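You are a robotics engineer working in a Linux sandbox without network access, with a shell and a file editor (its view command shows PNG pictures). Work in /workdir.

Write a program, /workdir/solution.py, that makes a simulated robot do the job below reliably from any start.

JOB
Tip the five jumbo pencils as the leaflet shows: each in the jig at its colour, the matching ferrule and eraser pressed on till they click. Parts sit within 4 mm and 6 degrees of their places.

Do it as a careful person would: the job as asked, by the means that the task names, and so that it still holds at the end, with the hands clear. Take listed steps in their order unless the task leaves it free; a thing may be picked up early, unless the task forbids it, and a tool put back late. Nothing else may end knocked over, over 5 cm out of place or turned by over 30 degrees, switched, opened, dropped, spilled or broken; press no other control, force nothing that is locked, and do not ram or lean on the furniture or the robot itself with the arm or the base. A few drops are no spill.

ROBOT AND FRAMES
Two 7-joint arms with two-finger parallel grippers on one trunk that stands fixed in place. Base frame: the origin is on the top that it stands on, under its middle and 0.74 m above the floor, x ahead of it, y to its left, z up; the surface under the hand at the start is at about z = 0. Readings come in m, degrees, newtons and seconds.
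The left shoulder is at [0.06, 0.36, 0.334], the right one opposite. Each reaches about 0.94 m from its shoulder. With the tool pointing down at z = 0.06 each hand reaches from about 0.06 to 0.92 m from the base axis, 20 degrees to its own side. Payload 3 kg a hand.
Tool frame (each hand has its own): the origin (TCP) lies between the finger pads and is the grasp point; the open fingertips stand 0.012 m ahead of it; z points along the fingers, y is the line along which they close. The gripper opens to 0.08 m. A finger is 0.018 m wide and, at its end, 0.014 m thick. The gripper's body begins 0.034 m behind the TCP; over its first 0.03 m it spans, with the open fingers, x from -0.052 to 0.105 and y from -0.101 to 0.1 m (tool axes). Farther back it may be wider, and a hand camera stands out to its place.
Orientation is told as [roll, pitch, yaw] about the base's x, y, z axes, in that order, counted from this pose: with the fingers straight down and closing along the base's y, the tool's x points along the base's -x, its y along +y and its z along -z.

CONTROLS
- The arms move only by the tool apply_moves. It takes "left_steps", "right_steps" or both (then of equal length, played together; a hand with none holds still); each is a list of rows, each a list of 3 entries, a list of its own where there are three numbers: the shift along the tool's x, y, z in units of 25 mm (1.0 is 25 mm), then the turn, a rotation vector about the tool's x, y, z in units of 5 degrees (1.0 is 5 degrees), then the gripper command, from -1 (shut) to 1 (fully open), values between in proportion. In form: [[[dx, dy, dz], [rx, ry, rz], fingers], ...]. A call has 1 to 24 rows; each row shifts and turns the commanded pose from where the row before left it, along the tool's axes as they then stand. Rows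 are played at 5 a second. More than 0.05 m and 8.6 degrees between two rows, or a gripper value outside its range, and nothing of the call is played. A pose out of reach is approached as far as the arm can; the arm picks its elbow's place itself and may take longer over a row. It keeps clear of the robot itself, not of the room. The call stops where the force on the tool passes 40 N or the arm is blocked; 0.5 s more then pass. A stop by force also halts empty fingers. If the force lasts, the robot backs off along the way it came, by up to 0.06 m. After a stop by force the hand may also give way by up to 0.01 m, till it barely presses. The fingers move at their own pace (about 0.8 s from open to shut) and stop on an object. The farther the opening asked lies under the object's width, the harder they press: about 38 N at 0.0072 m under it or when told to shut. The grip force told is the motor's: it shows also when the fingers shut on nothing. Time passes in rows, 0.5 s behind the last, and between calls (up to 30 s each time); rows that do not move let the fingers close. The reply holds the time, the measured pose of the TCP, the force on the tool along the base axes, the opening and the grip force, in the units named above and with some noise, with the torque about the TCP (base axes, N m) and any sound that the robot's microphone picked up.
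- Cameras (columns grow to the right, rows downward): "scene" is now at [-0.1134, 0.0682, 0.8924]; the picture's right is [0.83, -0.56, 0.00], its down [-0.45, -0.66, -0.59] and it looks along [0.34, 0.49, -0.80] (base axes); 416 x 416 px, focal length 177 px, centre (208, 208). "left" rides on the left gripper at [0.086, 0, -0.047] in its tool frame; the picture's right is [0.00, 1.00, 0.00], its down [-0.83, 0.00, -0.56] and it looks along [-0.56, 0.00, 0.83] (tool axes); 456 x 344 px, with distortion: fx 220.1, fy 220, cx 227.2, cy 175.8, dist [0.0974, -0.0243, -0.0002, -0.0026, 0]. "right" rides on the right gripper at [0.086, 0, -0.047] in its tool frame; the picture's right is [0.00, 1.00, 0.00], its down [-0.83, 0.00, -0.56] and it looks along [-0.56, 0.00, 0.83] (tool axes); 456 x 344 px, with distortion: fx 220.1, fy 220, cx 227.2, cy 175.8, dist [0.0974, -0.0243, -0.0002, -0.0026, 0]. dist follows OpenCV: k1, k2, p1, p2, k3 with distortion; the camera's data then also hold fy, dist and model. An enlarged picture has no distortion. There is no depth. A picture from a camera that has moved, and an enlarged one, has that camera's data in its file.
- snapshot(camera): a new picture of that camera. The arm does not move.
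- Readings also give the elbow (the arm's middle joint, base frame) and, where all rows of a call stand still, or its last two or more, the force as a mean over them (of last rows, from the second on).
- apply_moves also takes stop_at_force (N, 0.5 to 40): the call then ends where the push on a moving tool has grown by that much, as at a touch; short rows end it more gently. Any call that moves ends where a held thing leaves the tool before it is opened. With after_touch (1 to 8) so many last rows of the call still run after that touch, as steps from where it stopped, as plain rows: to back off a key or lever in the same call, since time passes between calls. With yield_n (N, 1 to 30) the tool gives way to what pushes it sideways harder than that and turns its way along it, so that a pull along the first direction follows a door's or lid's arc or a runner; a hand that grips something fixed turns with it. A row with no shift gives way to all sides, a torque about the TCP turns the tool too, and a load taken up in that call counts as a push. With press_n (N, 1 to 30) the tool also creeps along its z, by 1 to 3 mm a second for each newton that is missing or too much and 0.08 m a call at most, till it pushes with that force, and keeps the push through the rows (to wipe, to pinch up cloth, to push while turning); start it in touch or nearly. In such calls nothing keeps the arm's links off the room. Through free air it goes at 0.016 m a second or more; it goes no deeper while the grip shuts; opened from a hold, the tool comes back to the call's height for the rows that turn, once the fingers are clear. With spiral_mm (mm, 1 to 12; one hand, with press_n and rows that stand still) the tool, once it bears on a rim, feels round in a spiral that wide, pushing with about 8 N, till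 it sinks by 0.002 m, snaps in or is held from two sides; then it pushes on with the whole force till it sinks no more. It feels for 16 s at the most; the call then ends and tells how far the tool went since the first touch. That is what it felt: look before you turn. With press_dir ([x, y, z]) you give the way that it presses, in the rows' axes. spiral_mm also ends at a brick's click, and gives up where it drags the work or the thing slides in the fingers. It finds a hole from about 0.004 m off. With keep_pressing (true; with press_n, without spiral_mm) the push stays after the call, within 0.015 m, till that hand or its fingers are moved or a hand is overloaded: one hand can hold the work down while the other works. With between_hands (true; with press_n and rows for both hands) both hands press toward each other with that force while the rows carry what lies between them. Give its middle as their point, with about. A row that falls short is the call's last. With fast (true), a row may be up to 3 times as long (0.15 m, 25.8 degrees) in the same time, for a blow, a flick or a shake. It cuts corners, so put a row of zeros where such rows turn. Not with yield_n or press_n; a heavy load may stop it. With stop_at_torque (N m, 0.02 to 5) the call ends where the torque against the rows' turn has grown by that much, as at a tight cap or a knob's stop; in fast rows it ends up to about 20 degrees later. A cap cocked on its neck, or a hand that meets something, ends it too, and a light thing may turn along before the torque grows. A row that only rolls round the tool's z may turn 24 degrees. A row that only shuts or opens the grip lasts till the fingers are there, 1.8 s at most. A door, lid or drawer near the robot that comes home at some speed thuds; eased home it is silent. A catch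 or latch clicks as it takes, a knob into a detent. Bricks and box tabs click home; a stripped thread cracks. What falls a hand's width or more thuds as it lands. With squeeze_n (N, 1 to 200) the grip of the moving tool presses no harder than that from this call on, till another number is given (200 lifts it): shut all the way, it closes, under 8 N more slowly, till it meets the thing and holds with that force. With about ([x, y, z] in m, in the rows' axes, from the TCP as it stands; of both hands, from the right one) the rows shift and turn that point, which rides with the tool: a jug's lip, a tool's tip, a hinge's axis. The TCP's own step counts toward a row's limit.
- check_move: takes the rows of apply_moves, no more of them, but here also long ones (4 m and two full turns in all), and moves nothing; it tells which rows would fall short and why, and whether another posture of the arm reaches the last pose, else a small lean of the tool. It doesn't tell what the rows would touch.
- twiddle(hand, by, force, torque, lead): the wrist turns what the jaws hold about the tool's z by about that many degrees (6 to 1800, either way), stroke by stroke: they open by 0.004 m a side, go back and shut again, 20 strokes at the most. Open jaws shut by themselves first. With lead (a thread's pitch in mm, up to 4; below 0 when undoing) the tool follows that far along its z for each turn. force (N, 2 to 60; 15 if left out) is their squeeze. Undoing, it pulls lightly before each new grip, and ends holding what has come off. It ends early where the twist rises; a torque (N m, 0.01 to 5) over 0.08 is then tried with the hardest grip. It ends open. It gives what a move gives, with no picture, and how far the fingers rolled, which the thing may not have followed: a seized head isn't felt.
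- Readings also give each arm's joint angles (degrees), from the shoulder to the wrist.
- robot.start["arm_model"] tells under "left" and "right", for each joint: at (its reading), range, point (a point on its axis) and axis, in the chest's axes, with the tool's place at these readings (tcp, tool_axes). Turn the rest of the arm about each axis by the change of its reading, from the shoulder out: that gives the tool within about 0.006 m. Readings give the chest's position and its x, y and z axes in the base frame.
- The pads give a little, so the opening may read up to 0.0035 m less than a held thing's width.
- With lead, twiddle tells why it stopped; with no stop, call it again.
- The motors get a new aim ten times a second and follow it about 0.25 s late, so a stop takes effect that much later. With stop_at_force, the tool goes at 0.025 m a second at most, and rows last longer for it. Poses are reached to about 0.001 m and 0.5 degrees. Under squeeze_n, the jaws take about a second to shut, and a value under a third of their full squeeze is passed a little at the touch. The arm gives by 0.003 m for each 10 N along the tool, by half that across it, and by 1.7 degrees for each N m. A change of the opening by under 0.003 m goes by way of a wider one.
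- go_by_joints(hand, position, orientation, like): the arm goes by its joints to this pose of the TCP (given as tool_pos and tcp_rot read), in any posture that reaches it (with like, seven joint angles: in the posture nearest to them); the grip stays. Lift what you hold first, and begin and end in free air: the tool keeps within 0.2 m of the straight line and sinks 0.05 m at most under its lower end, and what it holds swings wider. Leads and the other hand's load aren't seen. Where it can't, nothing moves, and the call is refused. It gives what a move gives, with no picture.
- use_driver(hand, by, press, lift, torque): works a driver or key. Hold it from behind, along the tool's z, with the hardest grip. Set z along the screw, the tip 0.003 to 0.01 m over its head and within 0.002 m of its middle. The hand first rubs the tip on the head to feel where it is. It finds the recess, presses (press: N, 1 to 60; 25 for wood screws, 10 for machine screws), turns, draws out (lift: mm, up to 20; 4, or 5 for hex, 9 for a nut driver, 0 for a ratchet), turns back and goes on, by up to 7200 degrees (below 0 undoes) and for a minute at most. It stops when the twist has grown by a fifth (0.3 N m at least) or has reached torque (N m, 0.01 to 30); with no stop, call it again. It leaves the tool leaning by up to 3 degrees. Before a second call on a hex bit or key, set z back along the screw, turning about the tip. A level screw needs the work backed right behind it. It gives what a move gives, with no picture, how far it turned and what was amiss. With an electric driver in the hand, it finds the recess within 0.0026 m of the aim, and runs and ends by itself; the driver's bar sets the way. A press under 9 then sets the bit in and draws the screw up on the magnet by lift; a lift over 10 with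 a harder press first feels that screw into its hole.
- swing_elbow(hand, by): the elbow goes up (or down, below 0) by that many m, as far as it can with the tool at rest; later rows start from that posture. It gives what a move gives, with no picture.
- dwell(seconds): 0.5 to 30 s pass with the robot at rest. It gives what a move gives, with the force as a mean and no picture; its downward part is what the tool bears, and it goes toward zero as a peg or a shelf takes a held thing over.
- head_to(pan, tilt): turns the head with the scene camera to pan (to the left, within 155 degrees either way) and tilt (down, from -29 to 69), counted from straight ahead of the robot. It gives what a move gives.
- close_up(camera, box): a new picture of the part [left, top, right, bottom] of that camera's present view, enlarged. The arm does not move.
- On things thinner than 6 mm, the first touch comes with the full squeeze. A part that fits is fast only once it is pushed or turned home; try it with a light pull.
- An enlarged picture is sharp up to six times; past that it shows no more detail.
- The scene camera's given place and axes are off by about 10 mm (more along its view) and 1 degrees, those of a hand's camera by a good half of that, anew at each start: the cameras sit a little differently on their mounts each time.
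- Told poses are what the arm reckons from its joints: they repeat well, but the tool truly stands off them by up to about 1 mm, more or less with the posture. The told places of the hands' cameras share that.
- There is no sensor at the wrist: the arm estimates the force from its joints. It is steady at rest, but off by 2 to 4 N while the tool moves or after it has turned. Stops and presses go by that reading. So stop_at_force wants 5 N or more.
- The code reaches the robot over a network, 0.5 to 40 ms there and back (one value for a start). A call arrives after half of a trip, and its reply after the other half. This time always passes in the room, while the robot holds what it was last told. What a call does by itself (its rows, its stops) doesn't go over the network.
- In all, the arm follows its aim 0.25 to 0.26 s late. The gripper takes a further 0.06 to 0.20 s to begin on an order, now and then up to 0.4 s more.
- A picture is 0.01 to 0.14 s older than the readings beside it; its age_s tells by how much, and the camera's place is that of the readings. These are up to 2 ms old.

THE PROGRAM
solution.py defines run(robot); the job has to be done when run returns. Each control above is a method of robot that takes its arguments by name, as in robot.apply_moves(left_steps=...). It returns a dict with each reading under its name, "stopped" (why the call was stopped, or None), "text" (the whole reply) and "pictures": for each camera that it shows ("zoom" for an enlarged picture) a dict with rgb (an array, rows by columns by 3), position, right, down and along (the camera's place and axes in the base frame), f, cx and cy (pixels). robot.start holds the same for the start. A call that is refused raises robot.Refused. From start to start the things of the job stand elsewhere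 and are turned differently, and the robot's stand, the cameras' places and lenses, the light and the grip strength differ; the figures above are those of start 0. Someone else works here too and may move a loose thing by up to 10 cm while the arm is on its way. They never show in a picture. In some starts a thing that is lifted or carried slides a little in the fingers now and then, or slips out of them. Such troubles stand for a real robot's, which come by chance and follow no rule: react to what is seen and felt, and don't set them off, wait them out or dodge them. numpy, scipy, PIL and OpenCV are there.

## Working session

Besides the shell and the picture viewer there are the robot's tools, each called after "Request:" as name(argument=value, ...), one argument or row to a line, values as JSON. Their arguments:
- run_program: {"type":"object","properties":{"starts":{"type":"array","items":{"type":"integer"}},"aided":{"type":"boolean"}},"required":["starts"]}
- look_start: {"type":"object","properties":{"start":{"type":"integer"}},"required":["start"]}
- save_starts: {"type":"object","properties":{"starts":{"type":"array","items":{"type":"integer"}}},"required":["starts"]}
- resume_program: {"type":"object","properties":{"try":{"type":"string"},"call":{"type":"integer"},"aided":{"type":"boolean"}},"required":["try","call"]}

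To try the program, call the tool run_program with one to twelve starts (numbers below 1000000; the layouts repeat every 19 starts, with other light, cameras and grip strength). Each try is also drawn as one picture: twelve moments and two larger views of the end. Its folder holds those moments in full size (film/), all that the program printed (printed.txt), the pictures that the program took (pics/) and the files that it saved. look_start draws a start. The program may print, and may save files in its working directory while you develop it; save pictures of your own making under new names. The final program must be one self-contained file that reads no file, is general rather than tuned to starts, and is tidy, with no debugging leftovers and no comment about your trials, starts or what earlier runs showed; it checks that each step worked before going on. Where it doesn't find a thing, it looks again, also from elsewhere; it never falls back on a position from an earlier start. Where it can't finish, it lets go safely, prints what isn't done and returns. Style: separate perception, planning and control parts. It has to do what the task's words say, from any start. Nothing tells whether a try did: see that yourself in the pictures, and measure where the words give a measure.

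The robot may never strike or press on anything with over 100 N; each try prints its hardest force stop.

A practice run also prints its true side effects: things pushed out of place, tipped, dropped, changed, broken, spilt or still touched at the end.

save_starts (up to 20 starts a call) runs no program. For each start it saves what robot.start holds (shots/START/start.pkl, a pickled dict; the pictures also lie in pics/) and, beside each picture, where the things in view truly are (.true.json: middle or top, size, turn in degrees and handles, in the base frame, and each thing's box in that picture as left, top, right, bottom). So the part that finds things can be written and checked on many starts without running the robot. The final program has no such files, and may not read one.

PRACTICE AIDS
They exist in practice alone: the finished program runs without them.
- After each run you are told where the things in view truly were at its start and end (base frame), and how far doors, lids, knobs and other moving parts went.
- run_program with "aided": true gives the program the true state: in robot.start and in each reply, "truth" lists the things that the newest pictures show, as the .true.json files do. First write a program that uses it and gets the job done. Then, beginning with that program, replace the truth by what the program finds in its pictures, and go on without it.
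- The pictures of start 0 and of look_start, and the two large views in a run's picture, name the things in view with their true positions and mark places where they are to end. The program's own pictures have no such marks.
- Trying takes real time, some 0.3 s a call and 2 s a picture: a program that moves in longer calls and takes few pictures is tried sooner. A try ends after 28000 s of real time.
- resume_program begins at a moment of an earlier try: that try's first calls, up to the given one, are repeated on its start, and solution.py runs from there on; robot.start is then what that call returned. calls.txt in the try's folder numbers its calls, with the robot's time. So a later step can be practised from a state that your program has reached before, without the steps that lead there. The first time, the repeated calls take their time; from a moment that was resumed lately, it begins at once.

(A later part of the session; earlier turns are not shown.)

```bash
cd /workdir && cat src/4_bench.py src/5_motion.py src/6_grips.py
```

```text
# --- The whole bench, from a row of views from above

class TopView:
    """Maps of the bench: what the views agree on at a given height."""

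    CELL = 0.002

    def __init__(self, views):
        self.views = views
        across = [view.pose.p[1] for view in views]
        self._corner = np.array([-0.08, min(across) - 0.3])
        self._shape = (420, int((max(across) - min(across) + 0.55) / self.CELL))

    def point(self, cells, height=0.0):
        return np.insert(self._corner + np.multiply(cells, self.CELL), 2, height, axis=-1)

    def _layer(self, view, image, height):
        pixels = np.float32([(0, 0), (1, 0), (1, 1), (0, 1)]) * np.float32(view.size)
        cells = (view.on_level(pixels, height)[:, :2] - self._corner) / self.CELL
        onto = cv2.getPerspectiveTransform(pixels, np.float32(cells[:, ::-1]))
        return cv2.warpPerspective(cv2.blur(np.float32(image), (3, 3)), onto, self._shape[::-1])

    def votes(self, mask_of, height):
        """The share of the views that have each cell within their mask."""
        votes = sum(self._layer(v, mask_of(v) & v.unhidden, height) for v in self.views)
        return votes / np.maximum(sum(self._layer(v, v.unhidden, height) for v in self.views), 1.3)

    def edges(self, image_of, height):
        """Which way an image rises across its edges, in x and in y, and where it was seen at all."""
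        total, count = 0.0, 0.0
        for view in self.views:
            seen = cv2.erode(self._layer(view, view.unhidden, height), np.ones((7, 7))) > 0.99
            layer = cv2.GaussianBlur(self._layer(view, image_of(view), height), (0, 0), 1.2)
            slope = np.array(np.gradient(layer))
            total, count = total + seen * slope / (np.hypot(*slope) + 0.04), count + seen
        return np.float32([*total / np.maximum(count, 1), count > 0])

    def peaks(self, score, least, apart):
        """The cells where a score is highest, best first."""
        score = score.copy()
        while score.max() > least:
            cell = np.unravel_index(score.argmax(), score.shape)
            cv2.circle(score, (int(cell[1]), int(cell[0])), int(apart / self.CELL), 0, -1)
            yield cell

    def outlines(self, edges, corners, yaws, least):
        """Poses at which a chain of corners (anticlockwise round the bright side) lies on edges."""
        reach = int(np.linalg.norm(corners, axis=1).max() / self.CELL) + 2
        best, best_yaw = np.zeros((2, *self._shape), np.float32)
        for yaw in yaws:
            chain = np.array(corners) @ turn(UP, yaw)[:2, :2].T / self.CELL + reach
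            kernel = np.zeros((2 * reach + 1, 2 * reach + 1, 3), np.float32)
            for a, b in zip(chain, chain[1:]):
                rows, columns = np.linspace(a, b, int(np.linalg.norm(b - a))).round().astype(int).T
                np.add.at(kernel, (rows, columns), np.r_[unit(b - a)[::-1] * (-1, 1), -0.2])
            kernel /= np.linalg.norm(kernel, axis=2).sum()
            score = sum(cv2.filter2D(edges[i], -1, kernel[..., i], borderType=cv2.BORDER_CONSTANT)
                        for i in range(3))
            best_yaw[score > best], best = yaw, np.maximum(score, best)
        return [Pose(self.point(cell), turn(UP, best_yaw[cell]))
                for cell in self.peaks(best, least, 0.35)]

    def cover(self, solids, margin):
        """The cells over which any of these solids stands."""
        covered = np.zeros(self._shape, np.uint8)
        signs = np.array(list(itertools.product((-1, 1), repeat=3)))
        for solid in solids:
            corners = solid.pose.apply(signs * np.add(solid.half, solid.radius + margin))
            cells = (corners[:, :2] - self._corner)[:, ::-1] / self.CELL
            cv2.fillConvexPoly(covered, cv2.convexHull(cells.round().astype(np.int32)), 1)
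        return covered.astype(bool)


def brightness(view):
    return view.brightness


def find_leaflets(top):
    """The tent cards, by the long straight edge on which their front stands."""
    depth, width, _ = LEAFLET_SIZE
    fronts = top.outlines(top.edges(brightness, 0.0), [(0, width / 2), (0, -width / 2)],
                          np.arange(-40, 40.1, 1.0), 0.15)
    return [solid for front in fronts if front.p[0] > 0.2
            for solid in leaflet_solids(front @ Pose(X * depth / 2))]


def find_trays(top):
    """The wooden pencil block and the pale tip board."""
    trays = []
    for size, image_of in ((BLOCK_SIZE, lambda view: view.masks["wood"]), (BOARD_SIZE, brightness)):
        corners = np.array([(1, 1), (-1, 1), (-1, -1), (1, -1), (1, 1)]) * size[:2] / 2
        found = top.outlines(top.edges(image_of, size[2]), corners, np.arange(0, 180, 2), 0.1)
        trays += [Solid.slab(foot, size, 0.0015) for foot in found[:1]]
    return trays


def low_votes(top, colour):
    """Where the colour is on the bench or on one of the low things on it."""
    return np.max([top.votes(lambda view: view.masks[colour], height)
                   for height in (0.008, 0.018, 0.03, 0.042)], axis=0)


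def standing_out(votes):
    """Keeps the patches that are no larger than a part."""
    return cv2.blur(votes, (5, 5)) - 1.5 * cv2.blur(votes, (21, 21))


def find_pencil(top, colour, bench, taken):
    """The pose of a pencil: in the block, standing elsewhere, or lying; or None."""
    votes = np.mean([top.votes(lambda view: view.masks[colour], height)
                     for height in np.linspace(0.045, 0.125, 6)], axis=0)
    peaks = itertools.islice(top.peaks(standing_out(votes * ~taken), 0.12, 0.02), 3)
    tries = [fit_rod(top.views, PENCIL, colour, Pose(np.r_[spot[:2], BLOCK_FLOOR]),
                     Leeway(0.01, 0.003, 0.5, 0.5), span=(0.09, 1))
             for spot in [*map(top.point, peaks), *bench.block_holes()]]
    for patch in contours(low_votes(top, colour) * ~taken > 0.55):
        if 0.07 < max(cv2.minAreaRect(patch)[1]) * top.CELL < 0.17:
            line = cv2.fitLine(np.float32(patch[:, ::-1]), cv2.DIST_L2, 0, 0.01, 0.01)[:, 0]
            for axis in np.outer((1, -1), np.r_[line[:2], 0]):
                guess = Pose(top.point(line[2:], 0.012) - axis * 0.065, axes_along(axis))
                tries.append(fit_rod(top.views, PENCIL, colour, guess, Leeway(0.02, 0.02, 10, 15),
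                                     reach=0.012))
    return next((sighting.pose for sighting in credible(tries)), None)


def find_tips(top, colour, kinds, bench, taken):
    """Sightings of the loose ferrule and eraser of a colour, no two at the same spot."""
    score = standing_out(low_votes(top, colour) * ~taken)
    spots = [top.point(cell) for cell in itertools.islice(top.peaks(score, 0.25, 0.012), 5)]
    tries = [sighting for spot in spots
             for sighting in identify(top.views, colour, spot, bench.ground(spot))]
    chosen = []
    for sighting in credible(tries):
        if not any(sighting.kind is other.kind
                   or np.linalg.norm(sighting.middle - other.middle) < 0.009 for other in chosen):
            chosen.append(sighting)
    return [sighting for sighting in chosen if sighting.kind in kinds]


def find_clutter(top, taken):
    """Boxes round the coloured things that do not belong to the job.

    A thing reaches as high as the views agree on edges above it.
    """
    votes = np.maximum(*(top.votes(lambda view: view.vivid, height) for height in (0.01, 0.02)))
    ground = cv2.morphologyEx(np.uint8((votes > 0.6) & ~taken), cv2.MORPH_OPEN, np.ones((4, 4)))
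    ground = cv2.morphologyEx(ground, cv2.MORPH_CLOSE, np.ones((13, 13)))
    heights = np.arange(0.01, 0.15, 0.006)
    layers = np.array([np.hypot(*top.edges(brightness, height)[:2]) for height in heights])
    boxes = []
    for patch in contours(ground):
        (column, row), sides, angle = cv2.minAreaRect(patch)
        foot = Pose(top.point((row, column)), turn(UP, -angle))
        size = np.array([sides[1], sides[0], 0]) * top.CELL
        agreement = np.sort(layers[:, top.cover([Solid.slab(foot, size)], 0.004)])[:, -12]
        height = heights[agreement > 0.87 * agreement.max()].max(initial=0.035) + 0.004
        boxes.append(Solid.slab(foot, size + UP * height, 0.003))
    return boxes


def read_bench(views, bench):
    """Bring all that is known of the bench up to date with these views."""
    top = TopView(views)
    bench.leaflets = find_leaflets(top) or bench.leaflets
    bench.trays = find_trays(top)
    taken = top.cover(bench.leaflets, -0.008)
    loose = [part for part in bench.parts if not part.fitted]
    for part in loose:
        part.pose = None
        if part.kind is PENCIL:
            part.pose = find_pencil(top, part.colour, bench, taken)
    pencils = [p.solid() for p in bench.parts if p.kind is PENCIL and p.pose is not None]
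    labels = Solid(bench.jig @ Pose(jig_point("green", LABEL_OFFSET)), (0.006, JIG_SIZE[1] / 2, 0))
    taken |= top.cover(pencils + [labels], 0.001)
    for colour in COLOURS:
        kinds = [part.kind for part in loose if part.colour == colour and part.kind is not PENCIL]
        for sighting in find_tips(top, colour, kinds, bench, taken) if kinds else []:
            bench.part(sighting.kind, colour).pose = sighting.pose
    known = MAST + bench.jig_solids() + bench.leaflets + bench.trays + bench.part_solids()
    bench.clutter = find_clutter(top, top.cover(known, 0.008))


# ======================================================================================
# Planning: where the arms may go, and how a part is gripped
# ======================================================================================

TRAVEL_HEIGHT = 0.19    # what the hand and its load clear on their way, if they can
TRAVEL_MARGIN = 0.012
PLUMB_RISE = 0.03       # the hand stops this far over its goal for a look, then goes straight down
LEAST_GAP = 0.0008
PARKED = np.array([-40.0, -45.0, 0.0, 140.0, 0.0, 85.0, 0.0])


class Obstacles:
    """Solids, stacked for quick distance queries."""

    def __init__(self, solids):
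        self._middle = np.array([s.pose.p for s in solids])[:, None]
        self._axes = np.array([s.pose.R for s in solids])
        self._half = np.array([s.half for s in solids], float)[:, None]
        self._radius = np.array([s.radius for s in solids])[:, None]

    def _distances(self, points, which=slice(None)):
        local = (points - self._middle[which]) @ self._axes[which]
        return rounded_box_distance(local, self._half[which], self._radius[which])

    def gaps(self, points, margins=0.0):
        """The least gap between the points and each solid that is anywhere near them."""
        centre = points.mean(0, keepdims=True)
        spread = np.max(np.linalg.norm(points - centre, axis=1) + margins)
        near = self._distances(centre)[:, 0] < spread + 0.1
        return (self._distances(points, near) - margins).min(1)


class Room:
    """The free space of one arm, with its fingers at some opening and perhaps a load."""

    def __init__(self, model, solids, other_arm, opening, load=None, shunned=()):
        self.model = model
        self._obstacles = Obstacles(solids)
        self._other_arm = other_arm
        self._shunned = shunned   # tool poses that have been tried in vain
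        self._points, self._margins = hand_points(round(opening, 3))
        if load is not None:
            heights = np.linspace(0.007, load.part.kind.length - 0.007, 14)
            self._points = np.vstack([self._points, load.grip.apply(np.outer(heights, UP))])
            self._margins = np.r_[self._margins, np.full(len(heights), 0.007)]

    def lowest(self, tool):
        return (tool.apply(self._points)[:, 2] - self._margins).min()

    def hand_gaps(self, tool):
        return self._obstacles.gaps(tool.apply(self._points), self._margins)

    def hand_gap(self, tool):
        return self.hand_gaps(tool).min(initial=self.lowest(tool))

    def crowding(self, tool):
        """A cost that grows as things come close to the hand; infinite if they would touch."""
        gaps = self.hand_gaps(tool)
        if gaps.min(initial=self.lowest(tool)) < LEAST_GAP:
            return np.inf
        tight, near = (np.sum(np.maximum(0, 1 - gaps / reach) ** 2) for reach in (0.008, 0.03))
        repeats = sum(np.linalg.norm(tool.p - old.p) < 0.02 and np.linalg.norm(tool.R - old.R) < 0.8
                      for old in self._shunned)
        return 4 * tight + near + 2 * repeats

    def arm_is_clear(self, joints):
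        centres, radii = self.model.balls(joints)
        hand = self.model.tool(joints).apply(self._points[::2]), self._margins[::2]
        trunk, wrist = self.model.TRUNK, self.model.WRIST
        limb = centres[trunk.stop:], radii[trunk.stop:]
        return (self._obstacles.gaps(*limb).min(initial=(limb[0][:, 2] - limb[1]).min()) > 0.012
                and _ball_gap(hand, (centres[:wrist.start], radii[:wrist.start])) > 0.015
                and _ball_gap((centres[wrist], radii[wrist]), (centres[trunk], radii[trunk])) > 0.02
                and min(_ball_gap(hand, self._other_arm), _ball_gap(limb, self._other_arm)) > 0.02)

    def posture(self, tool, near=None):
        """A clear posture for a tool pose: an easy one, or one that follows on from `near`."""
        options = self.model.postures(tool, margin=6.0 if near is None else 3.0)
        cost = self.strain(options)
        if near is not None:
            change = joint_distance(options, near)
            options, cost = options[change < 35], (cost + change / 10)[change < 35]
        return next(filter(self.arm_is_clear, options[np.argsort(cost)[:24:2]]), None)

    def strain(self, joints):
        """How awkward a posture is: twisted, across the trunk, or close to the joints' limits."""
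        cramped = np.maximum(0, 1 - self.model.slack(joints) / 25) ** 2
        twisted = (joints[..., 2] / 70) ** 2 + (joints[..., 4] / 90) ** 2
        return 3 * cramped.sum(-1) + twisted + (np.maximum(0, joints[..., 0] - 45) / 25) ** 2

    def climb(self, joints, height, drift):
        """The posture after the tool has risen as much of that height as it can, and the rise."""
        start, risen = self.model.tool(joints), 0.0
        for rise in np.linspace(PLUMB_RISE, height, 2 + int(height / 0.025)):
            tool = raised(start, rise, drift)
            higher = self.posture(tool, near=joints) if self.hand_gap(tool) > LEAST_GAP else None
            if higher is None:
                break
            joints, risen = higher, rise
        return joints, risen

    def route(self, start, goal):
        """Postures that lead from start to goal on straight lines in joint space."""
        margin = min(TRAVEL_MARGIN, self.hand_gap(self.model.tool(start)) - 0.001)
        for stops in self._detours(start, goal):
            legs = list(zip([start] + stops, stops + [goal]))
            if all(self._is_free(stop, margin) for stop in stops) \
                    and all(self._leg_is_free(a, b, margin) for a, b in legs):
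                return [stop for a, b in legs
                        for stop in np.linspace(a, b, 2 + int(joint_distance(a, b) / 45))[1:]]
        raise Mishap("no free way for the arm")

    def _detours(self, start, goal):
        yield []
        for rise in (0.06, 0.12, 0.2):
            higher = [self.posture(self.model.tool(q).shifted(UP * rise)) for q in (start, goal)]
            higher = [q for q in higher if q is not None]
            yield from ([q] for q in higher)
            yield higher
        chance = np.random.default_rng(0)
        low, high = (self.model.limits + (10, -10)).T
        for spread in np.linspace(8, 45, 400):
            for around in ([(start + goal) / 2], [start, goal]):
                yield [np.clip(q + chance.normal(0, spread, 7), low, high) for q in around]

    def _is_free(self, joints, margin):
        tool = self.model.tool(joints)
        return tool.R[2, 2] < 0.1 and self.hand_gap(tool) > margin and self.arm_is_clear(joints)

    def _leg_is_free(self, start, goal, margin):
        samples = np.linspace(start, goal, 3 + int(joint_distance(start, goal) / 1.5))[1:-1]
        coarse_first = itertools.chain(*(samples[first::4] for first in (3, 1, 2, 0)))
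        return all(self._is_free(joints, margin) for joints in coarse_first)


def _ball_gap(some, others):
    between = np.linalg.norm(some[0][:, None] - others[0], axis=2)
    return (between - some[1][:, None] - others[1]).min()


def joint_distance(a, b):
    """The largest change of a joint, counting less for those that move the hand less."""
    return (np.abs(a - b) * (1, 1, 1, 1, 0.6, 0.6, 0.4)).max(-1)


def raised(tool, rise, drift):
    """A tool pose on the way up: plumb at first, then drifting sideways as it rises."""
    return tool.shifted(UP * rise + drift * max(0, rise - PLUMB_RISE))


def viewpoint(target, yaw, pitch, distance):
    """The tool pose from which the hand camera looks straight at a point."""
    axes = tool_axes(yaw, pitch)
    return Pose(target - axes @ CAMERA_MOUNT.apply(UP * distance), axes)


def station(ahead, across):
    """The tool pose from which the hand camera looks down on the bench from high up."""
    return viewpoint(np.array([ahead, across, 0]), 0, 34, 0.43)


def calibration_postures(room, target, count=9):
    """Postures from which the camera sees a point in ways that differ as much as possible."""
    tools = [viewpoint(target, yaw, pitch, distance) for distance in (0.27, 0.35, 0.43)
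             for yaw in range(-180, 180, 30) for pitch in (0, 20, 40, 55)]
    options = [(tool, room.posture(tool)) for tool in tools if room.hand_gap(tool) > 0.02]
    options = [(tool, q) for tool, q in options if q is not None and room.strain(q) < 1.5]
    chosen = options[:1]
    while len(chosen) < min(count, len(options)):
        chosen.append(max(options, key=lambda option: min(
            np.linalg.norm(option[0].R - tool.R) for tool, _ in chosen)))
    return sorted((q for _, q in chosen), key=lambda q: q[-1])


# --- Grips, and the ways down to a part and to its seat

APPROACH_OPENING = 0.026
UPRIGHT_SLANTS = (0, 12, -12, 25, -25, 38, 48)
RIGHTING_SLANTS = (-42, -48, -55, -63, 63, -72, 72)
LYING_SLANTS = (90, -90, -78)


@dataclass
class Load:
    part: Part
    grip: Pose   # the part's pose in the tool frame


@dataclass
class Descent:
    """A tool pose, and the posture above it from which the tool goes down."""
    tool: Pose
    hover: np.ndarray
    cost: float


def grip_pose(kind, slant, lying, bare):
    """A part between the pads, slanted against the fingers, with its foot sticking out."""
    axes = tool_axes(0, slant).T
    out = -axes[:, 2]
    side = 1 if out[0] > 0 else -1
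    through = UP * 0.004
    if lying:
        lowest_corner = np.array([-side * FINGER_HALF_WIDTH, 0, FINGERTIP])
        through = lowest_corner + side * np.cross(Y, out) * (kind.radius - 0.0015)
    to_edges = ((side * FINGER_HALF_WIDTH, 0, FINGERTIP) - through)[::2]
    in_pads = (np.abs(to_edges) / np.maximum(np.abs(out[::2]), 1e-6)).min()
    return Pose(through + out * (in_pads + bare + 0.003 * min(1, abs(slant) / 35)), axes)


def grips(part, for_seating):
    """The ways of holding a part as it stands or lies."""
    kind = part.kind
    if part.upright:
        return [grip_pose(kind, slant, False, kind.bare) for slant in UPRIGHT_SLANTS]
    if for_seating:
        return [grip_pose(kind, slant, True, kind.bare) for slant in RIGHTING_SLANTS]
    centred = kind.length / 2 - 0.012
    return [grip_pose(kind, slant, True, centred + share * kind.length)
            for share in (0, 0.25, -0.25) for slant in LYING_SLANTS]


def tools_around(poses, grip):
    """The tool poses that hold a part at these poses in this grip, closing along a level line."""
    return [Pose(pose.p, pose.R @ spin) @ grip.inverse() for pose in poses
            for spin in turn(UP, range(0, 360, 10 if pose.R[2, 2] > UPRIGHT else 180))]


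def tool_on(poses, grip, planned):
    """A planned tool pose, moved to where the part or its seat has now been seen."""
    return min(tools_around(poses, grip), key=lambda tool: np.linalg.norm(tool.R - planned.R))


def between_pads(part, tool):
    """How a part sits in the tool, foot outward, once the closing fingers have centred it."""
    ends = tool.inverse().apply(part.ends) * (1, 0, 1)
    if part.kind is not PENCIL and np.linalg.norm(ends[1]) > np.linalg.norm(ends[0]):
        ends = ends[::-1]
    axis = unit(ends[1] - ends[0])
    return Pose(ends[0], np.column_stack([np.cross(Y, axis), Y, axis]))


def best_descent(room, poses, grip, budget=np.inf):
    """The roomiest and easiest descent to a part at one of these poses; None if over budget."""
    options = [(room.crowding(tool) + (angle_between(tool.R[:, 2], -UP) / 45) ** 2, tool)
               for tool in tools_around(poses, grip)]
    best = None
    for cost, tool in sorted(options, key=lambda option: option[0]):
        joints = room.posture(tool) if cost < budget else None
        if joints is None or cost + room.strain(joints) >= budget:
            continue
        wanted = TRAVEL_HEIGHT + np.linalg.norm(grip.p) - tool.p[2]
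        outward = unit((tool.p - room.model.shoulder) * (1, 1, 0))
        for lean in (0, 0.4, 0.8):
            if cost + lean + room.strain(joints) < budget:
                hover, rise = room.climb(joints, wanted, lean * outward)
                whole = cost + lean + max(map(room.strain, (joints, hover))) + 20 * (wanted - rise)
                if rise >= min(0.06, wanted) and whole < budget:
                    best, budget = Descent(tool, hover, whole), whole - 0.05
    return best


def free_places(solids, part, around, count=6):
    """Poses for a part, standing or lying as it does, on the clearest spots of the bench."""
    obstacles = Obstacles(solids)
    spots = [np.array([x, around[1] + y, 0.0])
             for x in np.arange(0.12, 0.55, 0.02) for y in np.arange(-0.4, 0.4, 0.02)]

    def room_at(spot):
        low, high = (obstacles.gaps((spot + UP * z)[None]).min(initial=0.1) for z in (0.005, 0.1))
        return min(low, 0.04 + part.kind.length / 2, 0.6 * high) \
            - 0.02 * np.linalg.norm(spot - around)

    chosen = []
    for spot in sorted(spots, key=room_at, reverse=True):
        if len(chosen) < count and all(np.linalg.norm(spot - other) > 0.05 for other in chosen):
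            chosen.append(spot)
    if part.upright:
        return [Pose(spot) for spot in chosen]
    poses = [Pose(spot + UP * part.kind.radius - axis * part.kind.length / 2, axes_along(axis))
             for spot in chosen for axis in turn(UP, range(0, 360, 30)) @ X]
    spine = np.outer(np.linspace(0, part.kind.length, 12), UP)
    return [pose for pose in poses if obstacles.gaps(pose.apply(spine)).min(initial=1) > 0.02]


@dataclass
class Move:
    """A part to pick, by which arm and how, and where to leave it (None for its seat)."""
    part: Part
    side: str
    grip: Pose
    descent: Descent
    place: Pose = None


class Planner:
    """Decides which part is to go where next."""

    EASY = 7.0   # where a move costs more, other moves that may ease it come first

    def __init__(self, bench, models):
        self.bench = bench
        self.models = models
        self.shunned = []   # the tool poses of attempts that have not succeeded
        self._shifts = Counter()
        self._reachable = set()

    def room(self, side, solids, opening=APPROACH_OPENING):
        """An arm's room while the other one is parked."""
        other = next(model for name, model in self.models.items() if name != side)
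        return Room(self.models[side], solids, other.balls(PARKED), opening, shunned=self.shunned)

    def next_move(self, due):
        """A move that seats one of the parts that are due, or that makes way for that."""
        move = next(filter(None, self._moves(due)), None)
        if move is None:
            raise Mishap(f"there is no way to grip the {due[0]}")
        self._shifts[move.part] += move.place is not None
        return move

    def places(self, part, solids):
        return free_places(solids + self.bench.seated_solids(part), part, self.bench.jig.p)

    def _moves(self, due):
        tips = [p for p in self.bench.loose_parts() if p.kind is not PENCIL]
        if due[0].kind is PENCIL:
            yield from (self._aside(tip, self.EASY) for tip in tips if self._gets_cornered(tip))
        neighbours = sorted((np.linalg.norm(tip.middle - part.middle), index)
                            for index, tip in enumerate(tips) for part in due if tip not in due)
        for budget in (self.EASY, 1.5 * self.EASY, np.inf):
            for part in due:
                yield self._carry(part, None, self.bench.solids([part]), budget)
            for part in due + [tips[index] for distance, index in neighbours if distance < 0.05]:
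                yield self._aside(part, budget - 2)

    def _carry(self, part, place, solids, budget):
        goal, best = place or self.bench.seat(part), None
        for side in sorted(self.models, key=lambda s: -self.models[s].side * part.middle[1]):
            room = self.room(side, solids)
            for grip in grips(part, place is None):
                pick = best_descent(room, part.poses, grip, budget)
                put = pick and best_descent(room, [goal], grip, budget - pick.cost)
                if put:
                    best, budget = Move(part, side, grip, pick, place), pick.cost + put.cost - 0.1
                    best.cost = budget
        return best

    def _later_solids(self, part):
        """What may stand around a part by the time it is due."""
        gone = [p for p in self.bench.parts if p.fitted or p.kind.seat < part.kind.seat]
        return self.bench.solids([part, *gone]) + self.bench.seated_solids(part)

    def _gets_cornered(self, tip):
        if tip.pose not in self._reachable \
                and self._carry(tip, None, self._later_solids(tip), self.EASY):
            self._reachable.add(tip.pose)
        return tip.pose not in self._reachable

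    def _aside(self, part, budget):
        """A move to a free place from which the part is easy to seat."""
        solids = self.bench.solids([part])
        if self._shifts[part] >= 3 or not any(
                best_descent(self.room(side, solids), part.poses, grip, budget)
                for side in self.models for grip in grips(part, False)):
            return None
        for place in self.places(part, solids):
            if self._carry(replace(part, pose=place), None, self._later_solids(part), self.EASY - 1):
                move = self._carry(part, place, solids, budget)
                if move:
                    return move
        return None
```

```bash
cd /workdir && cat src/7_control.py src/8_job.py dev/wrap.py dev/ld.py dev/mis.sh dev/v.py
```

```text
# ======================================================================================
# Control: one arm with its gripper and its camera
# ======================================================================================

class Arm:
    ROW_SHIFT = 0.025
    ROW_TURN = 5.0
    ROWS_PER_CALL = 24

    def __init__(self, robot, side, readings):
        self.side = side
        self.model = ArmModel(readings["arm_model"][side], readings["chest position"])
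        self.lens = Lens()
        self.load = None
        self.clicked = False
        self.hover = None           # the pose in free air from which the hand has gone down
        self._robot = robot
        self._readings = readings   # shared by both arms
        self._camera = readings["pictures"][side]
        self._fingers = 1.0
        self._offsets = []          # of the tool's place as the pictures tell it from its reading

    def _reading(self, name):
        return np.array(self._readings[f"{self.side}_{name}"], float)

    @property
    def tool(self):
        turned = Rotation.from_euler("xyz", self._reading("tcp_rot"), degrees=True)
        offset = np.median(self._offsets or [np.zeros(3)], axis=0) + UP * self.lens.level
        return Pose(self._reading("tool_pos") + offset, turned.as_matrix() @ TOOL_DOWN)

    @property
    def joints(self):
        return self._reading("joint angles")

    @property
    def opening(self):
        return float(self._reading("opening"))

    def holds(self, kind):
        return abs(self.opening - 2 * kind.radius + 0.001) < 0.003

    def _command(self, control, **arguments):
        try:
            reply = control(**arguments)
        except self._robot.Refused as refusal:
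            raise Mishap(f"the {self.side} arm refused: {refusal}") from refusal
        self._readings.update(reply)
        self.clicked |= any(sound in str(reply.get("heard")) for sound in ("snap", "click"))
        return reply

    def _row(self, shift=(0, 0, 0), twist=(0, 0, 0)):
        return [np.divide(shift, self.ROW_SHIFT).tolist(), np.divide(twist, self.ROW_TURN).tolist(),
                self._fingers]

    def _rows_to(self, goal, step):
        start = self.tool
        shift = goal.p - start.p
        twist = Rotation.from_matrix(start.R.T @ goal.R).as_rotvec()
        count = 1 + int(max(np.linalg.norm(shift) / step,
                            np.degrees(np.linalg.norm(twist)) / self.ROW_TURN))
        count = min(count, self.ROWS_PER_CALL - 1)
        axes = start.R @ Rotation.from_rotvec(np.outer(np.arange(count) / count, twist)).as_matrix()
        return [self._row(shift @ now / count, np.degrees(twist) / count) for now in axes]

    def _play(self, rows, **options):
        return self._command(self._robot.apply_moves, **{f"{self.side}_steps": rows}, **options)

    def follow(self, postures):
        """Go by the joints through these postures."""
        self.hover = None
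        for joints in postures:
            tool = self.model.tool(joints)
            angles = Rotation.from_matrix(tool.R @ TOOL_DOWN).as_euler("xyz", degrees=True)
            reply = self._command(self._robot.go_by_joints, hand=self.side, like=joints.tolist(),
                                  position=tool.p.tolist(), orientation=angles.tolist())
            if reply["stopped"]:
                raise Mishap(f"the {self.side} arm stopped: {reply['stopped']}")
        self._play([self._row()])
        self.hover = self.tool

    def can_reach(self, goal):
        reply = self._robot.check_move(**{f"{self.side}_steps": self._rows_to(goal, 0.02)})
        return "fall short" not in reply["text"]

    def glide(self, goal, step=0.02, **options):
        """Go straight to a pose."""
        reply = self._play(self._rows_to(goal, step) + [self._row()], **options)
        if reply["stopped"]:
            raise Mishap(f"the {self.side} arm stopped: {reply['stopped']}")
        if np.linalg.norm(self.tool.p - goal.p) > 0.006:
            raise Mishap(f"the {self.side} arm fell short")

    def lift(self):
        """Go gently straight up, out of a hole or away from a part."""
        self._play(self._rows_to(self.tool.shifted(UP * PLUMB_RISE), 0.005), stop_at_force=20)

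    def head_for(self, goal):
        """Go straight to a pose, or as near to it as the arm gets."""
        reply = self._play(self._rows_to(goal, 0.02))
        if reply["stopped"]:
            raise Mishap(f"the {self.side} arm stopped: {reply['stopped']}")

    def settle(self, goal):
        """Work off the small error that a move leaves."""
        for _ in range(4):
            if np.abs(self.tool.p - goal.p).max() < 0.0005:
                return
            self.glide(goal)

    def lower(self, depth):
        """Go down slowly until something is touched, by that depth at most."""
        self._play(self._rows_to(self.tool.shifted(-UP * depth), 0.0015), stop_at_force=7)

    def press(self, force, **options):
        """Press straight down with a set force."""
        down = (-UP @ self.tool.R).tolist()
        self._play([self._row()] * 12, press_n=force, press_dir=down, **options)

    def set_fingers(self, opening):
        fingers = float(2 * opening / FULL_OPENING - 1)
        if fingers != self._fingers:
            self._fingers = fingers
            self._play([self._row()] * 4)

    def picture(self, box=(0, 0, 1, 1)):
        """An enlarged picture; the box is given in fractions of the camera's view."""
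        height, width = self._camera["rgb"].shape[:2]
        box = np.multiply(box, (width, height, width, height)).tolist()
        shot = self._robot.close_up(camera=self.side, box=box)["pictures"]["zoom"]
        axes = Rotation.from_matrix(np.column_stack([shot["right"], shot["down"], shot["along"]]))
        told = Pose(np.array(shot["position"]), axes.as_matrix())
        self._offsets.append((told @ CAMERA_MOUNT.inverse()).p - self._reading("tool_pos"))
        return View(np.asarray(shot["rgb"], np.uint8), shot["f"],
                    np.array([shot["cx"], shot["cy"]]) - 0.5, told, self.lens, self.opening)

    def picture_of(self, points, border):
        """An enlarged picture of these points and a border around them."""
        local = (self.tool @ CAMERA_MOUNT @ self.lens.correction).inverse().apply(points)
        scale = self._camera["f"] / np.maximum(local[:, 2:], 0.03)
        pixels = local[:, :2] * scale + (self._camera["cx"], self._camera["cy"])
        low, high = (pixels - border * scale).min(0), (pixels + border * scale).max(0)
        size = np.array(self._camera["rgb"].shape[1::-1])
        half = np.clip(((high - low) / size).max(), 1 / 6, 1) / 2
        middle = np.clip((low + high) / 2 / size, half, 1 - half)
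        return self.picture(np.r_[middle - half, middle + half].clip(0, 1))

    def panorama(self):
        """The camera's whole view, three times as sharp as a single picture."""
        wide = self.picture()
        if self.lens.gains is None:
            self.lens.gains = grey_balance(wide.rgb)
        edges = ((0, 0.35), (0.32, 0.68), (0.65, 1))
        tiles = [self.picture((left, top, right, bottom))
                 for left, right in edges for top, bottom in edges]
        return stitch(wide, tiles, 3)


# ======================================================================================
# The job
# ======================================================================================

TRIES = 5


class Job:
    def __init__(self, robot):
        readings = dict(robot.start)
        self.arms = [Arm(robot, side, readings) for side in ("left", "right")]
        self.bench = Bench([Part(kind, colour) for kind in KINDS for colour in COLOURS])
        self.jigs = {}      # the jig's pose as each calibrated arm reckons it
        self.planner = Planner(self.bench, {arm.side: arm.model for arm in self.arms})

    # --- Getting about

    def other(self, arm):
        return next(a for a in self.arms if a is not arm)

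    def travel(self, arm, joints, keep_out=()):
        """Park the other arm and bring this one to a posture."""
        for mover, goal in ((self.other(arm), PARKED), (arm, joints)):
            if mover is arm or joint_distance(mover.joints, goal) > 12:
                still = self.other(mover)
                room = Room(mover.model, self.bench.solids() + list(keep_out),
                            still.model.balls(still.joints), mover.opening, mover.load)
                mover.follow(room.route(mover.joints, goal))

    # --- Getting to know the bench

    def look_down(self, ahead, across, keep_out=(), arm=None):
        arm = arm or self.arms[int(across < 0)]
        arm.set_fingers(FULL_OPENING)
        room = self.planner.room(arm.side, self.bench.solids() + list(keep_out), FULL_OPENING)
        joints = room.posture(station(ahead, across))
        if joints is None:
            return []
        self.travel(arm, joints, keep_out)
        return [arm.panorama()]

    def survey(self, keep_out=(), shift=0.0):
        stations = zip(itertools.cycle((0.25, 0.42)), np.arange(0.35, -0.5, -0.1) + shift)
        return [view for ahead, aside in stations
                for view in self.look_down(ahead, self.bench.jig.p[1] + aside, keep_out)]

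    def get_ready(self):
        for arm in self.arms:
            arm.glide(arm.tool.shifted(UP * (0.40 - arm.tool.p[2])))
            out = arm.tool.p - arm.model.shoulder
            bearing = np.clip(np.degrees(np.arctan2(out[1], out[0])), -30, 30)
            arm.glide(Pose(arm.model.shoulder + turn(UP, bearing) @ (0.37, 0, 0.07), arm.tool.R))
        unknown = [Solid.slab(Pose(X), (3, 3, 0.28))]
        for across in (0.15, -0.15, 0.45, -0.45, 0.3, 0.01, -0.3):
            self.bench.jig = find_jig(self.look_down(0.3, across, unknown))
            if self.bench.jig:
                break
        else:
            raise Mishap("the jig was not found")
        views = self.survey(unknown)
        for arm in self.arms[::-1]:
            own = [view for view in views if view.lens is arm.lens]
            self.calibrate(arm, own + self.look_down(0.3, arm.model.side * 0.1, unknown, arm))
        self.bench.jig = self.jigs[self.arms[int(self.bench.jig.p[1] < 0)]]
        read_bench(views, self.bench)

    def calibrate(self, arm, views):
        jig = self.bench.jig
        unknown = [Solid.slab(Pose(X), (3, 3, 0.16)),
                   Solid.slab(Pose(X * (jig.p[0] + 0.6)), (1, 3, 0.27))]
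        labels = jig.apply([jig_point(colour, LABEL_OFFSET) for colour in COLOURS])
        room = self.planner.room(arm.side, self.bench.solids() + unknown, FULL_OPENING)
        close_views = []
        for joints in calibration_postures(room, labels.mean(0)):
            self.travel(arm, joints, unknown)
            close_views.append(arm.picture_of(labels, 0.04))
        self.travel(arm, PARKED, unknown)
        self.jigs[arm] = calibrate(arm.lens, views + close_views, views, jig)

    # --- Handling a part

    def watch(self, arm, part, views):
        """Look at a part where it ought to be, and correct its pose."""
        span = (part.kind.length - 0.05 if part.upright else -1, 1)
        leeway = LYING if not part.upright else LEANING if part.kind is PENCIL else STANDING
        views.append(arm.picture_of([part.at(max(0, span[0])), part.ends[1]], 0.025))
        if fit_rod(views[-1:], part.kind, part.colour, part.pose, leeway, span).match < 0.3:
            raise Mishap(f"the {part} is not where it was")
        part.pose = fit_rod(views, part.kind, part.colour, part.pose, leeway, span).pose

    def watch_load(self, arm):
        """Check that the load is still there, and correct how it sits in the fingers."""
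        part, grip = arm.load.part, arm.load.grip
        if not arm.holds(part.kind):
            raise Mishap(f"the {part} slipped out")
        view = arm.picture_of((arm.tool @ grip).apply(np.outer((0, part.kind.bare), UP)), 0.02)
        seen = fit_rod([view], part.kind, part.colour, view.tool @ grip, HELD, (-1, part.kind.bare))
        if seen.match < 0.3:
            raise Mishap(f"the {part} has shifted in the fingers")
        arm.load.grip = between_pads(replace(part, pose=seen.pose), view.tool)

    def hover(self, arm, descent):
        self.planner.shunned.append(descent.tool)
        self.travel(arm, descent.hover)
        if not arm.can_reach(descent.tool.shifted(UP * PLUMB_RISE)):
            raise Mishap(f"the {arm.side} arm does not reach down")

    def pick(self, part, arm, grip, descent):
        arm.set_fingers(APPROACH_OPENING)
        self.hover(arm, descent)
        room, views = self.planner.room(arm.side, self.bench.solids([part])), []
        for gap in (PLUMB_RISE, 0.02):
            self.watch(arm, part, views)
            goal = tool_on(part.poses, grip, descent.tool)
            if room.hand_gap(goal) < -0.002:
                raise Mishap(f"there is no room to grip the {part}")
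            arm.glide(goal.shifted(UP * gap))
        arm.settle(goal.shifted(UP * gap))
        arm.glide(goal, step=0.003, stop_at_force=9)
        arm.set_fingers(0)
        if not arm.holds(part.kind):
            raise Mishap(f"the fingers missed the {part}")
        arm.load, part.pose = Load(part, between_pads(part, arm.tool)), None
        arm.lift()
        arm.head_for(arm.hover)
        self.watch_load(arm)
        self.planner.shunned.pop()

    def carry(self, arm, goals):
        """Bring the load over the best of these goals."""
        descent = best_descent(self.planner.room(arm.side, self.bench.solids()), goals, arm.load.grip)
        if descent is None:
            raise Mishap(f"there is no room to put the {arm.load.part} down")
        self.hover(arm, descent)
        return descent

    def let_go(self, arm):
        part = arm.load.part
        part.pose, arm.load = arm.tool @ arm.load.grip, None
        arm.set_fingers(APPROACH_OPENING)
        arm.lift()
        self.watch(arm, part, [])
        arm.head_for(arm.hover)
        self.planner.shunned.pop()

    def mount(self, arm):
        part, stack = arm.load.part, self.bench.stack(arm.load.part)
        seat = Pose(self.jigs[arm].apply(jig_point(part.colour, height=part.kind.seat)))
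        descent, views = self.carry(arm, [seat]), []
        for gap in (PLUMB_RISE, 0.004):
            if stack:
                self.watch(arm, stack[-1], views)
                seat = Pose(np.r_[stack[-1].ends[1, :2], part.kind.seat])
            self.watch_load(arm)
            goal = tool_on([seat], arm.load.grip, descent.tool)
            arm.glide(goal.shifted(UP * (part.kind.entry + gap)))
        arm.settle(goal.shifted(UP * (part.kind.entry + gap)))
        arm.clicked = not stack
        arm.lower(part.kind.entry + gap + 0.001)
        for force in (8, 12, 15):
            if not arm.clicked:
                arm.press(force)
        if not arm.clicked or arm.tool.p[2] - goal.p[2] > 0.004:
            raise Mishap(f"the {part} did not go home")
        self.let_go(arm)
        part.fitted = True

    def set_down(self, arm, places):
        descent = self.carry(arm, places)
        place = descent.tool @ arm.load.grip
        self.watch_load(arm)
        arm.glide(tool_on([place], arm.load.grip, descent.tool).shifted(UP * 0.006))
        arm.lower(0.007)
        self.let_go(arm)

    # --- The steps of the leaflet

    def carry_out(self, move):
        arm = next(arm for arm in self.arms if arm.side == move.side)
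        self.pick(move.part, arm, move.grip, move.descent)
        if move.place is None:
            self.mount(arm)
        else:
            self.set_down(arm, [move.place])

    def recover(self):
        """Empty and raise the hands, and take a fresh look at the bench."""
        for arm in self.arms:
            if arm.load is None or not arm.holds(arm.load.part.kind):
                arm.load = None
                arm.set_fingers(APPROACH_OPENING)
            if arm.hover is not None and arm.hover.p[2] - arm.tool.p[2] > PLUMB_RISE:
                arm.lift()
                arm.head_for(arm.hover)
        for arm in self.arms:
            if arm.load is not None:
                upright = replace(arm.load.part, pose=Pose(np.zeros(3)))
                self.set_down(arm, self.planner.places(upright, self.bench.solids()))
        read_bench(self.survey(), self.bench)

    def assemble(self):
        setbacks = Counter()
        while True:
            ready = [part for part in self.bench.parts if not part.fitted and setbacks[part] < TRIES
                     and all(under.fitted for under in self.bench.stack(part))]
            if not ready:
                return
            due = sorted((part for part in ready if part.kind is ready[0].kind), key=setbacks.__getitem__)
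            part = due[0]
            try:
                if all(part.pose is None for part in due):
                    raise Mishap(f"the {part} has not been found")
                move = self.planner.next_move([part for part in due if part.pose is not None])
                part = move.part
                self.carry_out(move)
            except Mishap as mishap:
                print(f"Setback: {mishap}")
                setbacks[part] += 1
                if sum(setbacks.values()) > 3:
                    raise
                self.recover()


def run(robot):
    job = Job(robot)
    job.get_ready()
    job.assemble()
    job.travel(job.arms[0], PARKED)
    print("left:", [str(part) for part in job.bench.parts if not part.fitted])


# ---- development wrapper (not part of the final program) ----
import pickle, time, traceback, sys
_LOG = open('o.txt', 'w'); _DUMP = []; _TRUTH = {}; _STATE = {}; _LAST = {}
def say(*a):
    print(*[np.round(x, 4).tolist() if isinstance(x, (np.ndarray, float)) else x for x in a], file=_LOG, flush=True)
def dump(v, tag, **more):
    _DUMP.append(dict(png=cv2.imencode('.png', v.rgb)[1], f=v.f, centre=v.centre, told=(v.told.p, v.told.R), opening=v.opening,
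                      side=_LAST.get('camera'), gains=v.lens.gains, corr=(v.lens.correction.p, v.lens.correction.R), level=v.lens.level, tag=tag, call=_LAST.get('n'),
                      truth=_LAST.get('truth'), st=dict(_STATE), **more))
class _Proxy:
    def __init__(s, r): s._r = r; s.start = r.start; s.Refused = r.Refused; _LAST['n'] = 0
    def __getattr__(s, name):
        fn = getattr(s._r, name)
        def call(**kw):
            _LAST['n'] += 1
            try: rep = fn(**kw)
            except s._r.Refused as e:
                say('   #%d' % _LAST['n'], name, 'REFUSED', e, kw if name != 'apply_moves' else ''); raise
            if name == 'close_up':
                tr = rep.get('truth'); _LAST['camera'] = kw['camera']
                _LAST['truth'] = tr['things'] if isinstance(tr, dict) else tr
            elif name == 'check_move':
                if 'every row' not in rep['text']: say('   check', rep['text'][:300])
            else:
                _STATE.update({k: v for k, v in rep.items() if k not in ('pictures', 'truth', 'text')})
                h = kw.get('hand') or ('left' if 'left_steps' in kw else 'right')
                extra = [l for l in rep['text'].split('\n') if l.split(':')[0] not in s.start and 'joints allow' not in l and 'mean force' not in l]
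                opts = {k: v for k, v in kw.items() if k in ('stop_at_force', 'press_n', 'spiral_mm')}
                if 'like' in kw: opts = dict(dq=round(float(np.abs(np.subtract(kw['like'], rep[h + '_joint angles'])).max()), 1))
                say('   #%d' % _LAST['n'], name[:2], h[0], rep['time'], rep[h + '_tool_pos'], rep[h + '_tcp_rot'], 'q', [round(x) for x in rep[h + '_joint angles']], 'F', rep[h + '_force'], rep[h + '_opening'], opts or '', rep['stopped'] or '', extra or '')
            return rep
        return call
_TN = {'pencil': 'jumbo pencil', 'ferrule': 'ferrule', 'eraser': 'eraser plug'}
def _pr(p): return None if p is None else (p.p, p.R)
def _truth_err(kind, pose, axes):
    T = [t for t in _LAST.get('truth') or [] if t['name'] == _TN[kind.name]]
    if not T: return ''
    m = pose.apply(UP * kind.length / 2); t = min(T, key=lambda t: np.linalg.norm(t['centre'] - m))
    side = axes[:, 1]; e = (m - t['centre']) @ np.column_stack([np.cross(UP, side), side, UP])
    return 'err %s tilt %.1f/%s' % (np.round(e * 1000, 1).tolist(), angle_between(pose.R[:, 2], UP), t.get('tilt'))
_fit_rod = fit_rod
def fit_rod(views, kind, colour, guess, leeway, span=(-1, 1), reach=0.006):
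    s = _fit_rod(views, kind, colour, guess, leeway, span, reach)
    if views[-1].size[0] < 1000:
        v = views[-1]
        if not hasattr(v, 'n'):
            v.n = len(_DUMP); dump(v, 'held' if leeway.across < 0.004 else 'look', kind=kind.name, colour=colour, guess=_pr(guess), fit=_pr(s.pose), span=span)
        d = (s.pose.apply(UP * np.clip(span, 0, kind.length).mean()) - guess.apply(UP * np.clip(span, 0, kind.length).mean())) @ v.tool.R
        say('  fit v%d n%d' % (v.n, len(views)), colour, kind.name, 'HELD' if leeway.across < 0.004 else '', 'match %.2f' % s.match, 'moved', np.round(d * 1000, 1), _truth_err(kind, s.pose, v.tool.R), '| guess', _truth_err(kind, guess, v.tool.R))
    return s
_read_bench = read_bench
def read_bench(views, bench):
    for v in views: dump(v, 'survey')
    _read_bench(views, bench)
    sol = lambda S: [(s.pose.p, s.pose.R, s.half, s.radius) for s in S]
    _LAST['nb'] = _LAST.get('nb', 0) + 1
    pickle.dump(dict(jig=_pr(bench.jig), parts=[(_pr(p.pose), p.fitted) for p in bench.parts], leaflets=sol(bench.leaflets), trays=sol(bench.trays), clutter=sol(bench.clutter)), open('bench%d.pkl' % _LAST['nb'], 'wb'))
    say('BENCH', '; '.join('%s%s %s%s' % (p.colour[0], p.kind.name[0], 'MISSING' if p.pose is None else np.round(p.middle, 3).tolist(), '' if p.pose is None or p.upright else 'L') for p in bench.parts))
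def _traced(name, fn):
    def call(self, *a, **k):
        say('>', name, *[getattr(x, 'side', x) for x in a if isinstance(x, (Arm, Part))], 'cpu', round(time.process_time()))
        try: return fn(self, *a, **k)
        except Mishap as m:
            if not hasattr(m, 'said'): m.said = say('!! MISHAP in', name, m)
            raise
    return call
for _n in ('pick', 'mount', 'set_down', 'choose', 'recover', 'calibrate', 'survey', 'move_aside', 'inspect', 'press_home'):
    if hasattr(Job, _n): setattr(Job, _n, _traced(_n, getattr(Job, _n)))
_next_move = Planner.next_move
def _nm(self, due):
    t = time.process_time(); m = _next_move(self, due)
    say('PLAN', m.part, m.side, 'cost %.1f' % m.descent.cost, 'place', m.place and m.place.p, 'cpu %.1f' % (time.process_time() - t))
    return m
Planner.next_move = _nm
_real_run = run
def run(robot):
    t0 = time.time()
    try: _real_run(_Proxy(robot))
    except Exception:
        say(traceback.format_exc()); print('CRASH', traceback.format_exc()[-300:])
    finally:
        say('END real', round(time.time() - t0), 'cpu', round(time.process_time()), 'sim', _STATE.get('time'))
        pickle.dump(_DUMP, open('views.pkl', 'wb'))
import glob,pickle,sys,time
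for _f in sorted(glob.glob('src/*.py')): exec(compile(open(_f).read(),_f,'exec'))
LAY=pickle.load(open('dev/layouts.pkl','rb'))
def load(path,corr=True):
    D=pickle.load(open(path+'/views.pkl','rb')); L={'left':Lens(),'right':Lens()}; out=[]
    for d in D:
        l=L[d['side']]; l.gains=d['gains']
        if corr: l.correction=Pose(*d['corr']); l.level=d.get('level',0)
        v=View(cv2.imdecode(d['png'],1),d['f'],d['centre'],Pose(*d['told']),l,d['opening']); v.d=d; out.append(v)
    return out
def show(ims,cols,scale=1.0,gamma=1.0):
    h=max(i.shape[0] for i in ims); w=max(i.shape[1] for i in ims); rows=-(-len(ims)//cols); o=np.zeros((rows*h,cols*w,3),np.uint8)
    for k,i in enumerate(ims):
        if i.ndim==2: i=np.dstack([i]*3)
        o[k//cols*h:k//cols*h+i.shape[0],k%cols*w:k%cols*w+i.shape[1]]=i
    o=(255*(o/255.)**gamma).astype(np.uint8)
    cv2.imwrite('pics/m.png',cv2.resize(o,None,fx=scale,fy=scale,interpolation=cv2.INTER_AREA)[...,::-1])
PAL=dict(red=(255,0,0),wood=(160,110,60),yellow=(255,255,0),green=(0,255,0),blue=(0,90,255),purple=(220,0,255))
def paint(v):
    o=v.rgb//3
    for c,m in v.masks.items(): o[m]=PAL[c]
    return o
def loadcal(path):
    V=load(path,False); rough=find_jig([v for v in V if v.d['tag']=='survey'])
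    for side in('right','left'):
        vs=[v for v in V if v.d['side']==side and v.d['tag'] in('survey','cal')]; j=calibrate(vs[0].lens,vs,[v for v in V if v.d['side']==side and v.d['tag'] in('survey','first','fingers')],rough)
    return V,j
def load14(s):
    V=load('runs/014_start%d'%s,False); p,R,L=pickle.load(open('dev/cal14.pkl','rb'))[s]
    for v in V: c=L[v.d['side']]; v.lens.correction=Pose(c[0],c[1]); v.lens.level=c[2]
    return [v for v in V if v.d['tag']=='survey'],Bench([Part(k,c) for k in(PENCIL,FERRULE,ERASER) for c in COLOURS],Pose(p,R))
TN={'pencil':'jumbo pencil','ferrule':'ferrule','eraser':'eraser plug'}
def draw_bench(V,b):
    top=TopView(V); w=[top._layer(v,v.unhidden,0.01) for v in V]
    im=(sum(top._layer(v,v.rgb,0.01)*x[...,None] for v,x in zip(V,w))/np.maximum(sum(w),1)[...,None]).astype(np.uint8)
    for S,col in((b.leaflets,(255,0,0)),(b.trays+b.jig_solids(),(0,255,0)),(b.clutter,(0,255,255)),([p.solid() for p in b.parts if p.pose is not None],(255,255,255))):
        for s in S:
            cs=contours(top.cover([s],0)); cv2.polylines(im,cs,True,col)
            if S is b.clutter: cv2.putText(im,'%d'%(s.top*1000),tuple(cs[0][0].tolist()),0,0.35,col)
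    return im[30:380]
def score(b,T):
    out=[]
    for p in b.parts:
        if p.pose is None: out.append(str(p)+' MISSING'); continue
        t=min([t for t in T if t['name']==TN[p.kind.name]],key=lambda t:np.linalg.norm(t['centre']-p.middle))
        out.append('%s%s %.1f/%d%s'%(p.colour[0],p.kind.name[0],np.linalg.norm(t['centre']-p.middle)*1000,getattr(p,'match',0)*100,('' if p.upright else 'L')+('!' if p.upright==(t['tilt']>45) else '')))
    return ' '.join(out)
def draw_fit(v,kind,colour,pose,span=(-1,1),size=300,pad=0.012):
    P=pose.apply(np.outer(np.clip(span,0,kind.length),UP)); px=v.project(P); c=px.mean(0); h=np.abs(px-c).max()+pad*v.f/v.depth(P).min(); k=size/2/h
    M=np.array([[k,0,size/2-k*c[0]],[0,k,size/2-k*c[1]]]); im=cv2.warpAffine(np.clip(v.rgb*v.lens.gains,0,255).astype(np.uint8),M,(size,size))
    for _e in find_edges([v],kind,colour,pose,span,0.003):
        pts,n,off=_e.points,_e.normals,_e.offsets
        W=pose.apply(pts); a=v.project(W); e=a+n*(off*v.f/v.depth(W))[:,None]
        for p,q in zip(a,e):
            cv2.circle(im,tuple((M@np.r_[p,1]).round().astype(int).tolist()),0,(255,255,255))
            if np.isfinite(q[0]): cv2.circle(im,tuple((M@np.r_[q,1]).round().astype(int).tolist()),1,(0,255,255))
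    return im

def load_bench(path):
    d=pickle.load(open(path,'rb')); sol=lambda S:[Solid(Pose(p,R),h,r) for p,R,h,r in S]
    b=Bench([Part(k,c) for k in KINDS for c in COLOURS],Pose(*d['jig']),sol(d['leaflets']),sol(d['trays']),sol(d['clutter']))
    for p,(ps,f) in zip(b.parts,d['parts']): p.pose=ps and Pose(*ps); p.fitted=f
    return b
KN={k.name:k for k in KINDS}

def terr(v,kind,pose):
    T=[t for t in v.d['truth'] or [] if t['name']==TN[kind.name]]
    if not T: return np.full(3,np.nan),None
    m=pose.apply(UP*kind.length/2); t=min(T,key=lambda t:np.linalg.norm(t['centre']-m)); side=v.tool.R[:,1]
    return ((m-t['centre'])@np.column_stack([np.cross(UP,side),side,UP])*1000).round(1),t
#!/bin/sh
# mis.sh RUN [before] [after]
grep -v '^  File\|^    ' runs/$1/o.txt | uniq | grep -B${2:-6} -A${3:-0} '!! MISHAP' | sed 's/| guess err/|g/; s/, /,/g' | cut -c1-${4:-170}
exec(open('dev/ld.py').read())
ims=[]; C={}
for a in sys.argv[1:]:
    r,ns=a.split(':'); r=r if '_' in r else sorted(glob.glob('runs/*_start'+r))[-1][5:]
    V=C[r]=C.get(r) or load('runs/'+r)
    for n in ns.split(','):
        v=V[int(n)]; im=draw_fit(v,KN[v.d['kind']],v.d['colour'],Pose(*v.d['fit']),v.d['span'],size=260,pad=0.016)
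        cv2.putText(im,r[-4:]+':'+n,(3,12),0,0.45,(255,255,255)); ims.append(im)
show(ims,min(6,len(ims)),1,0.8)
```

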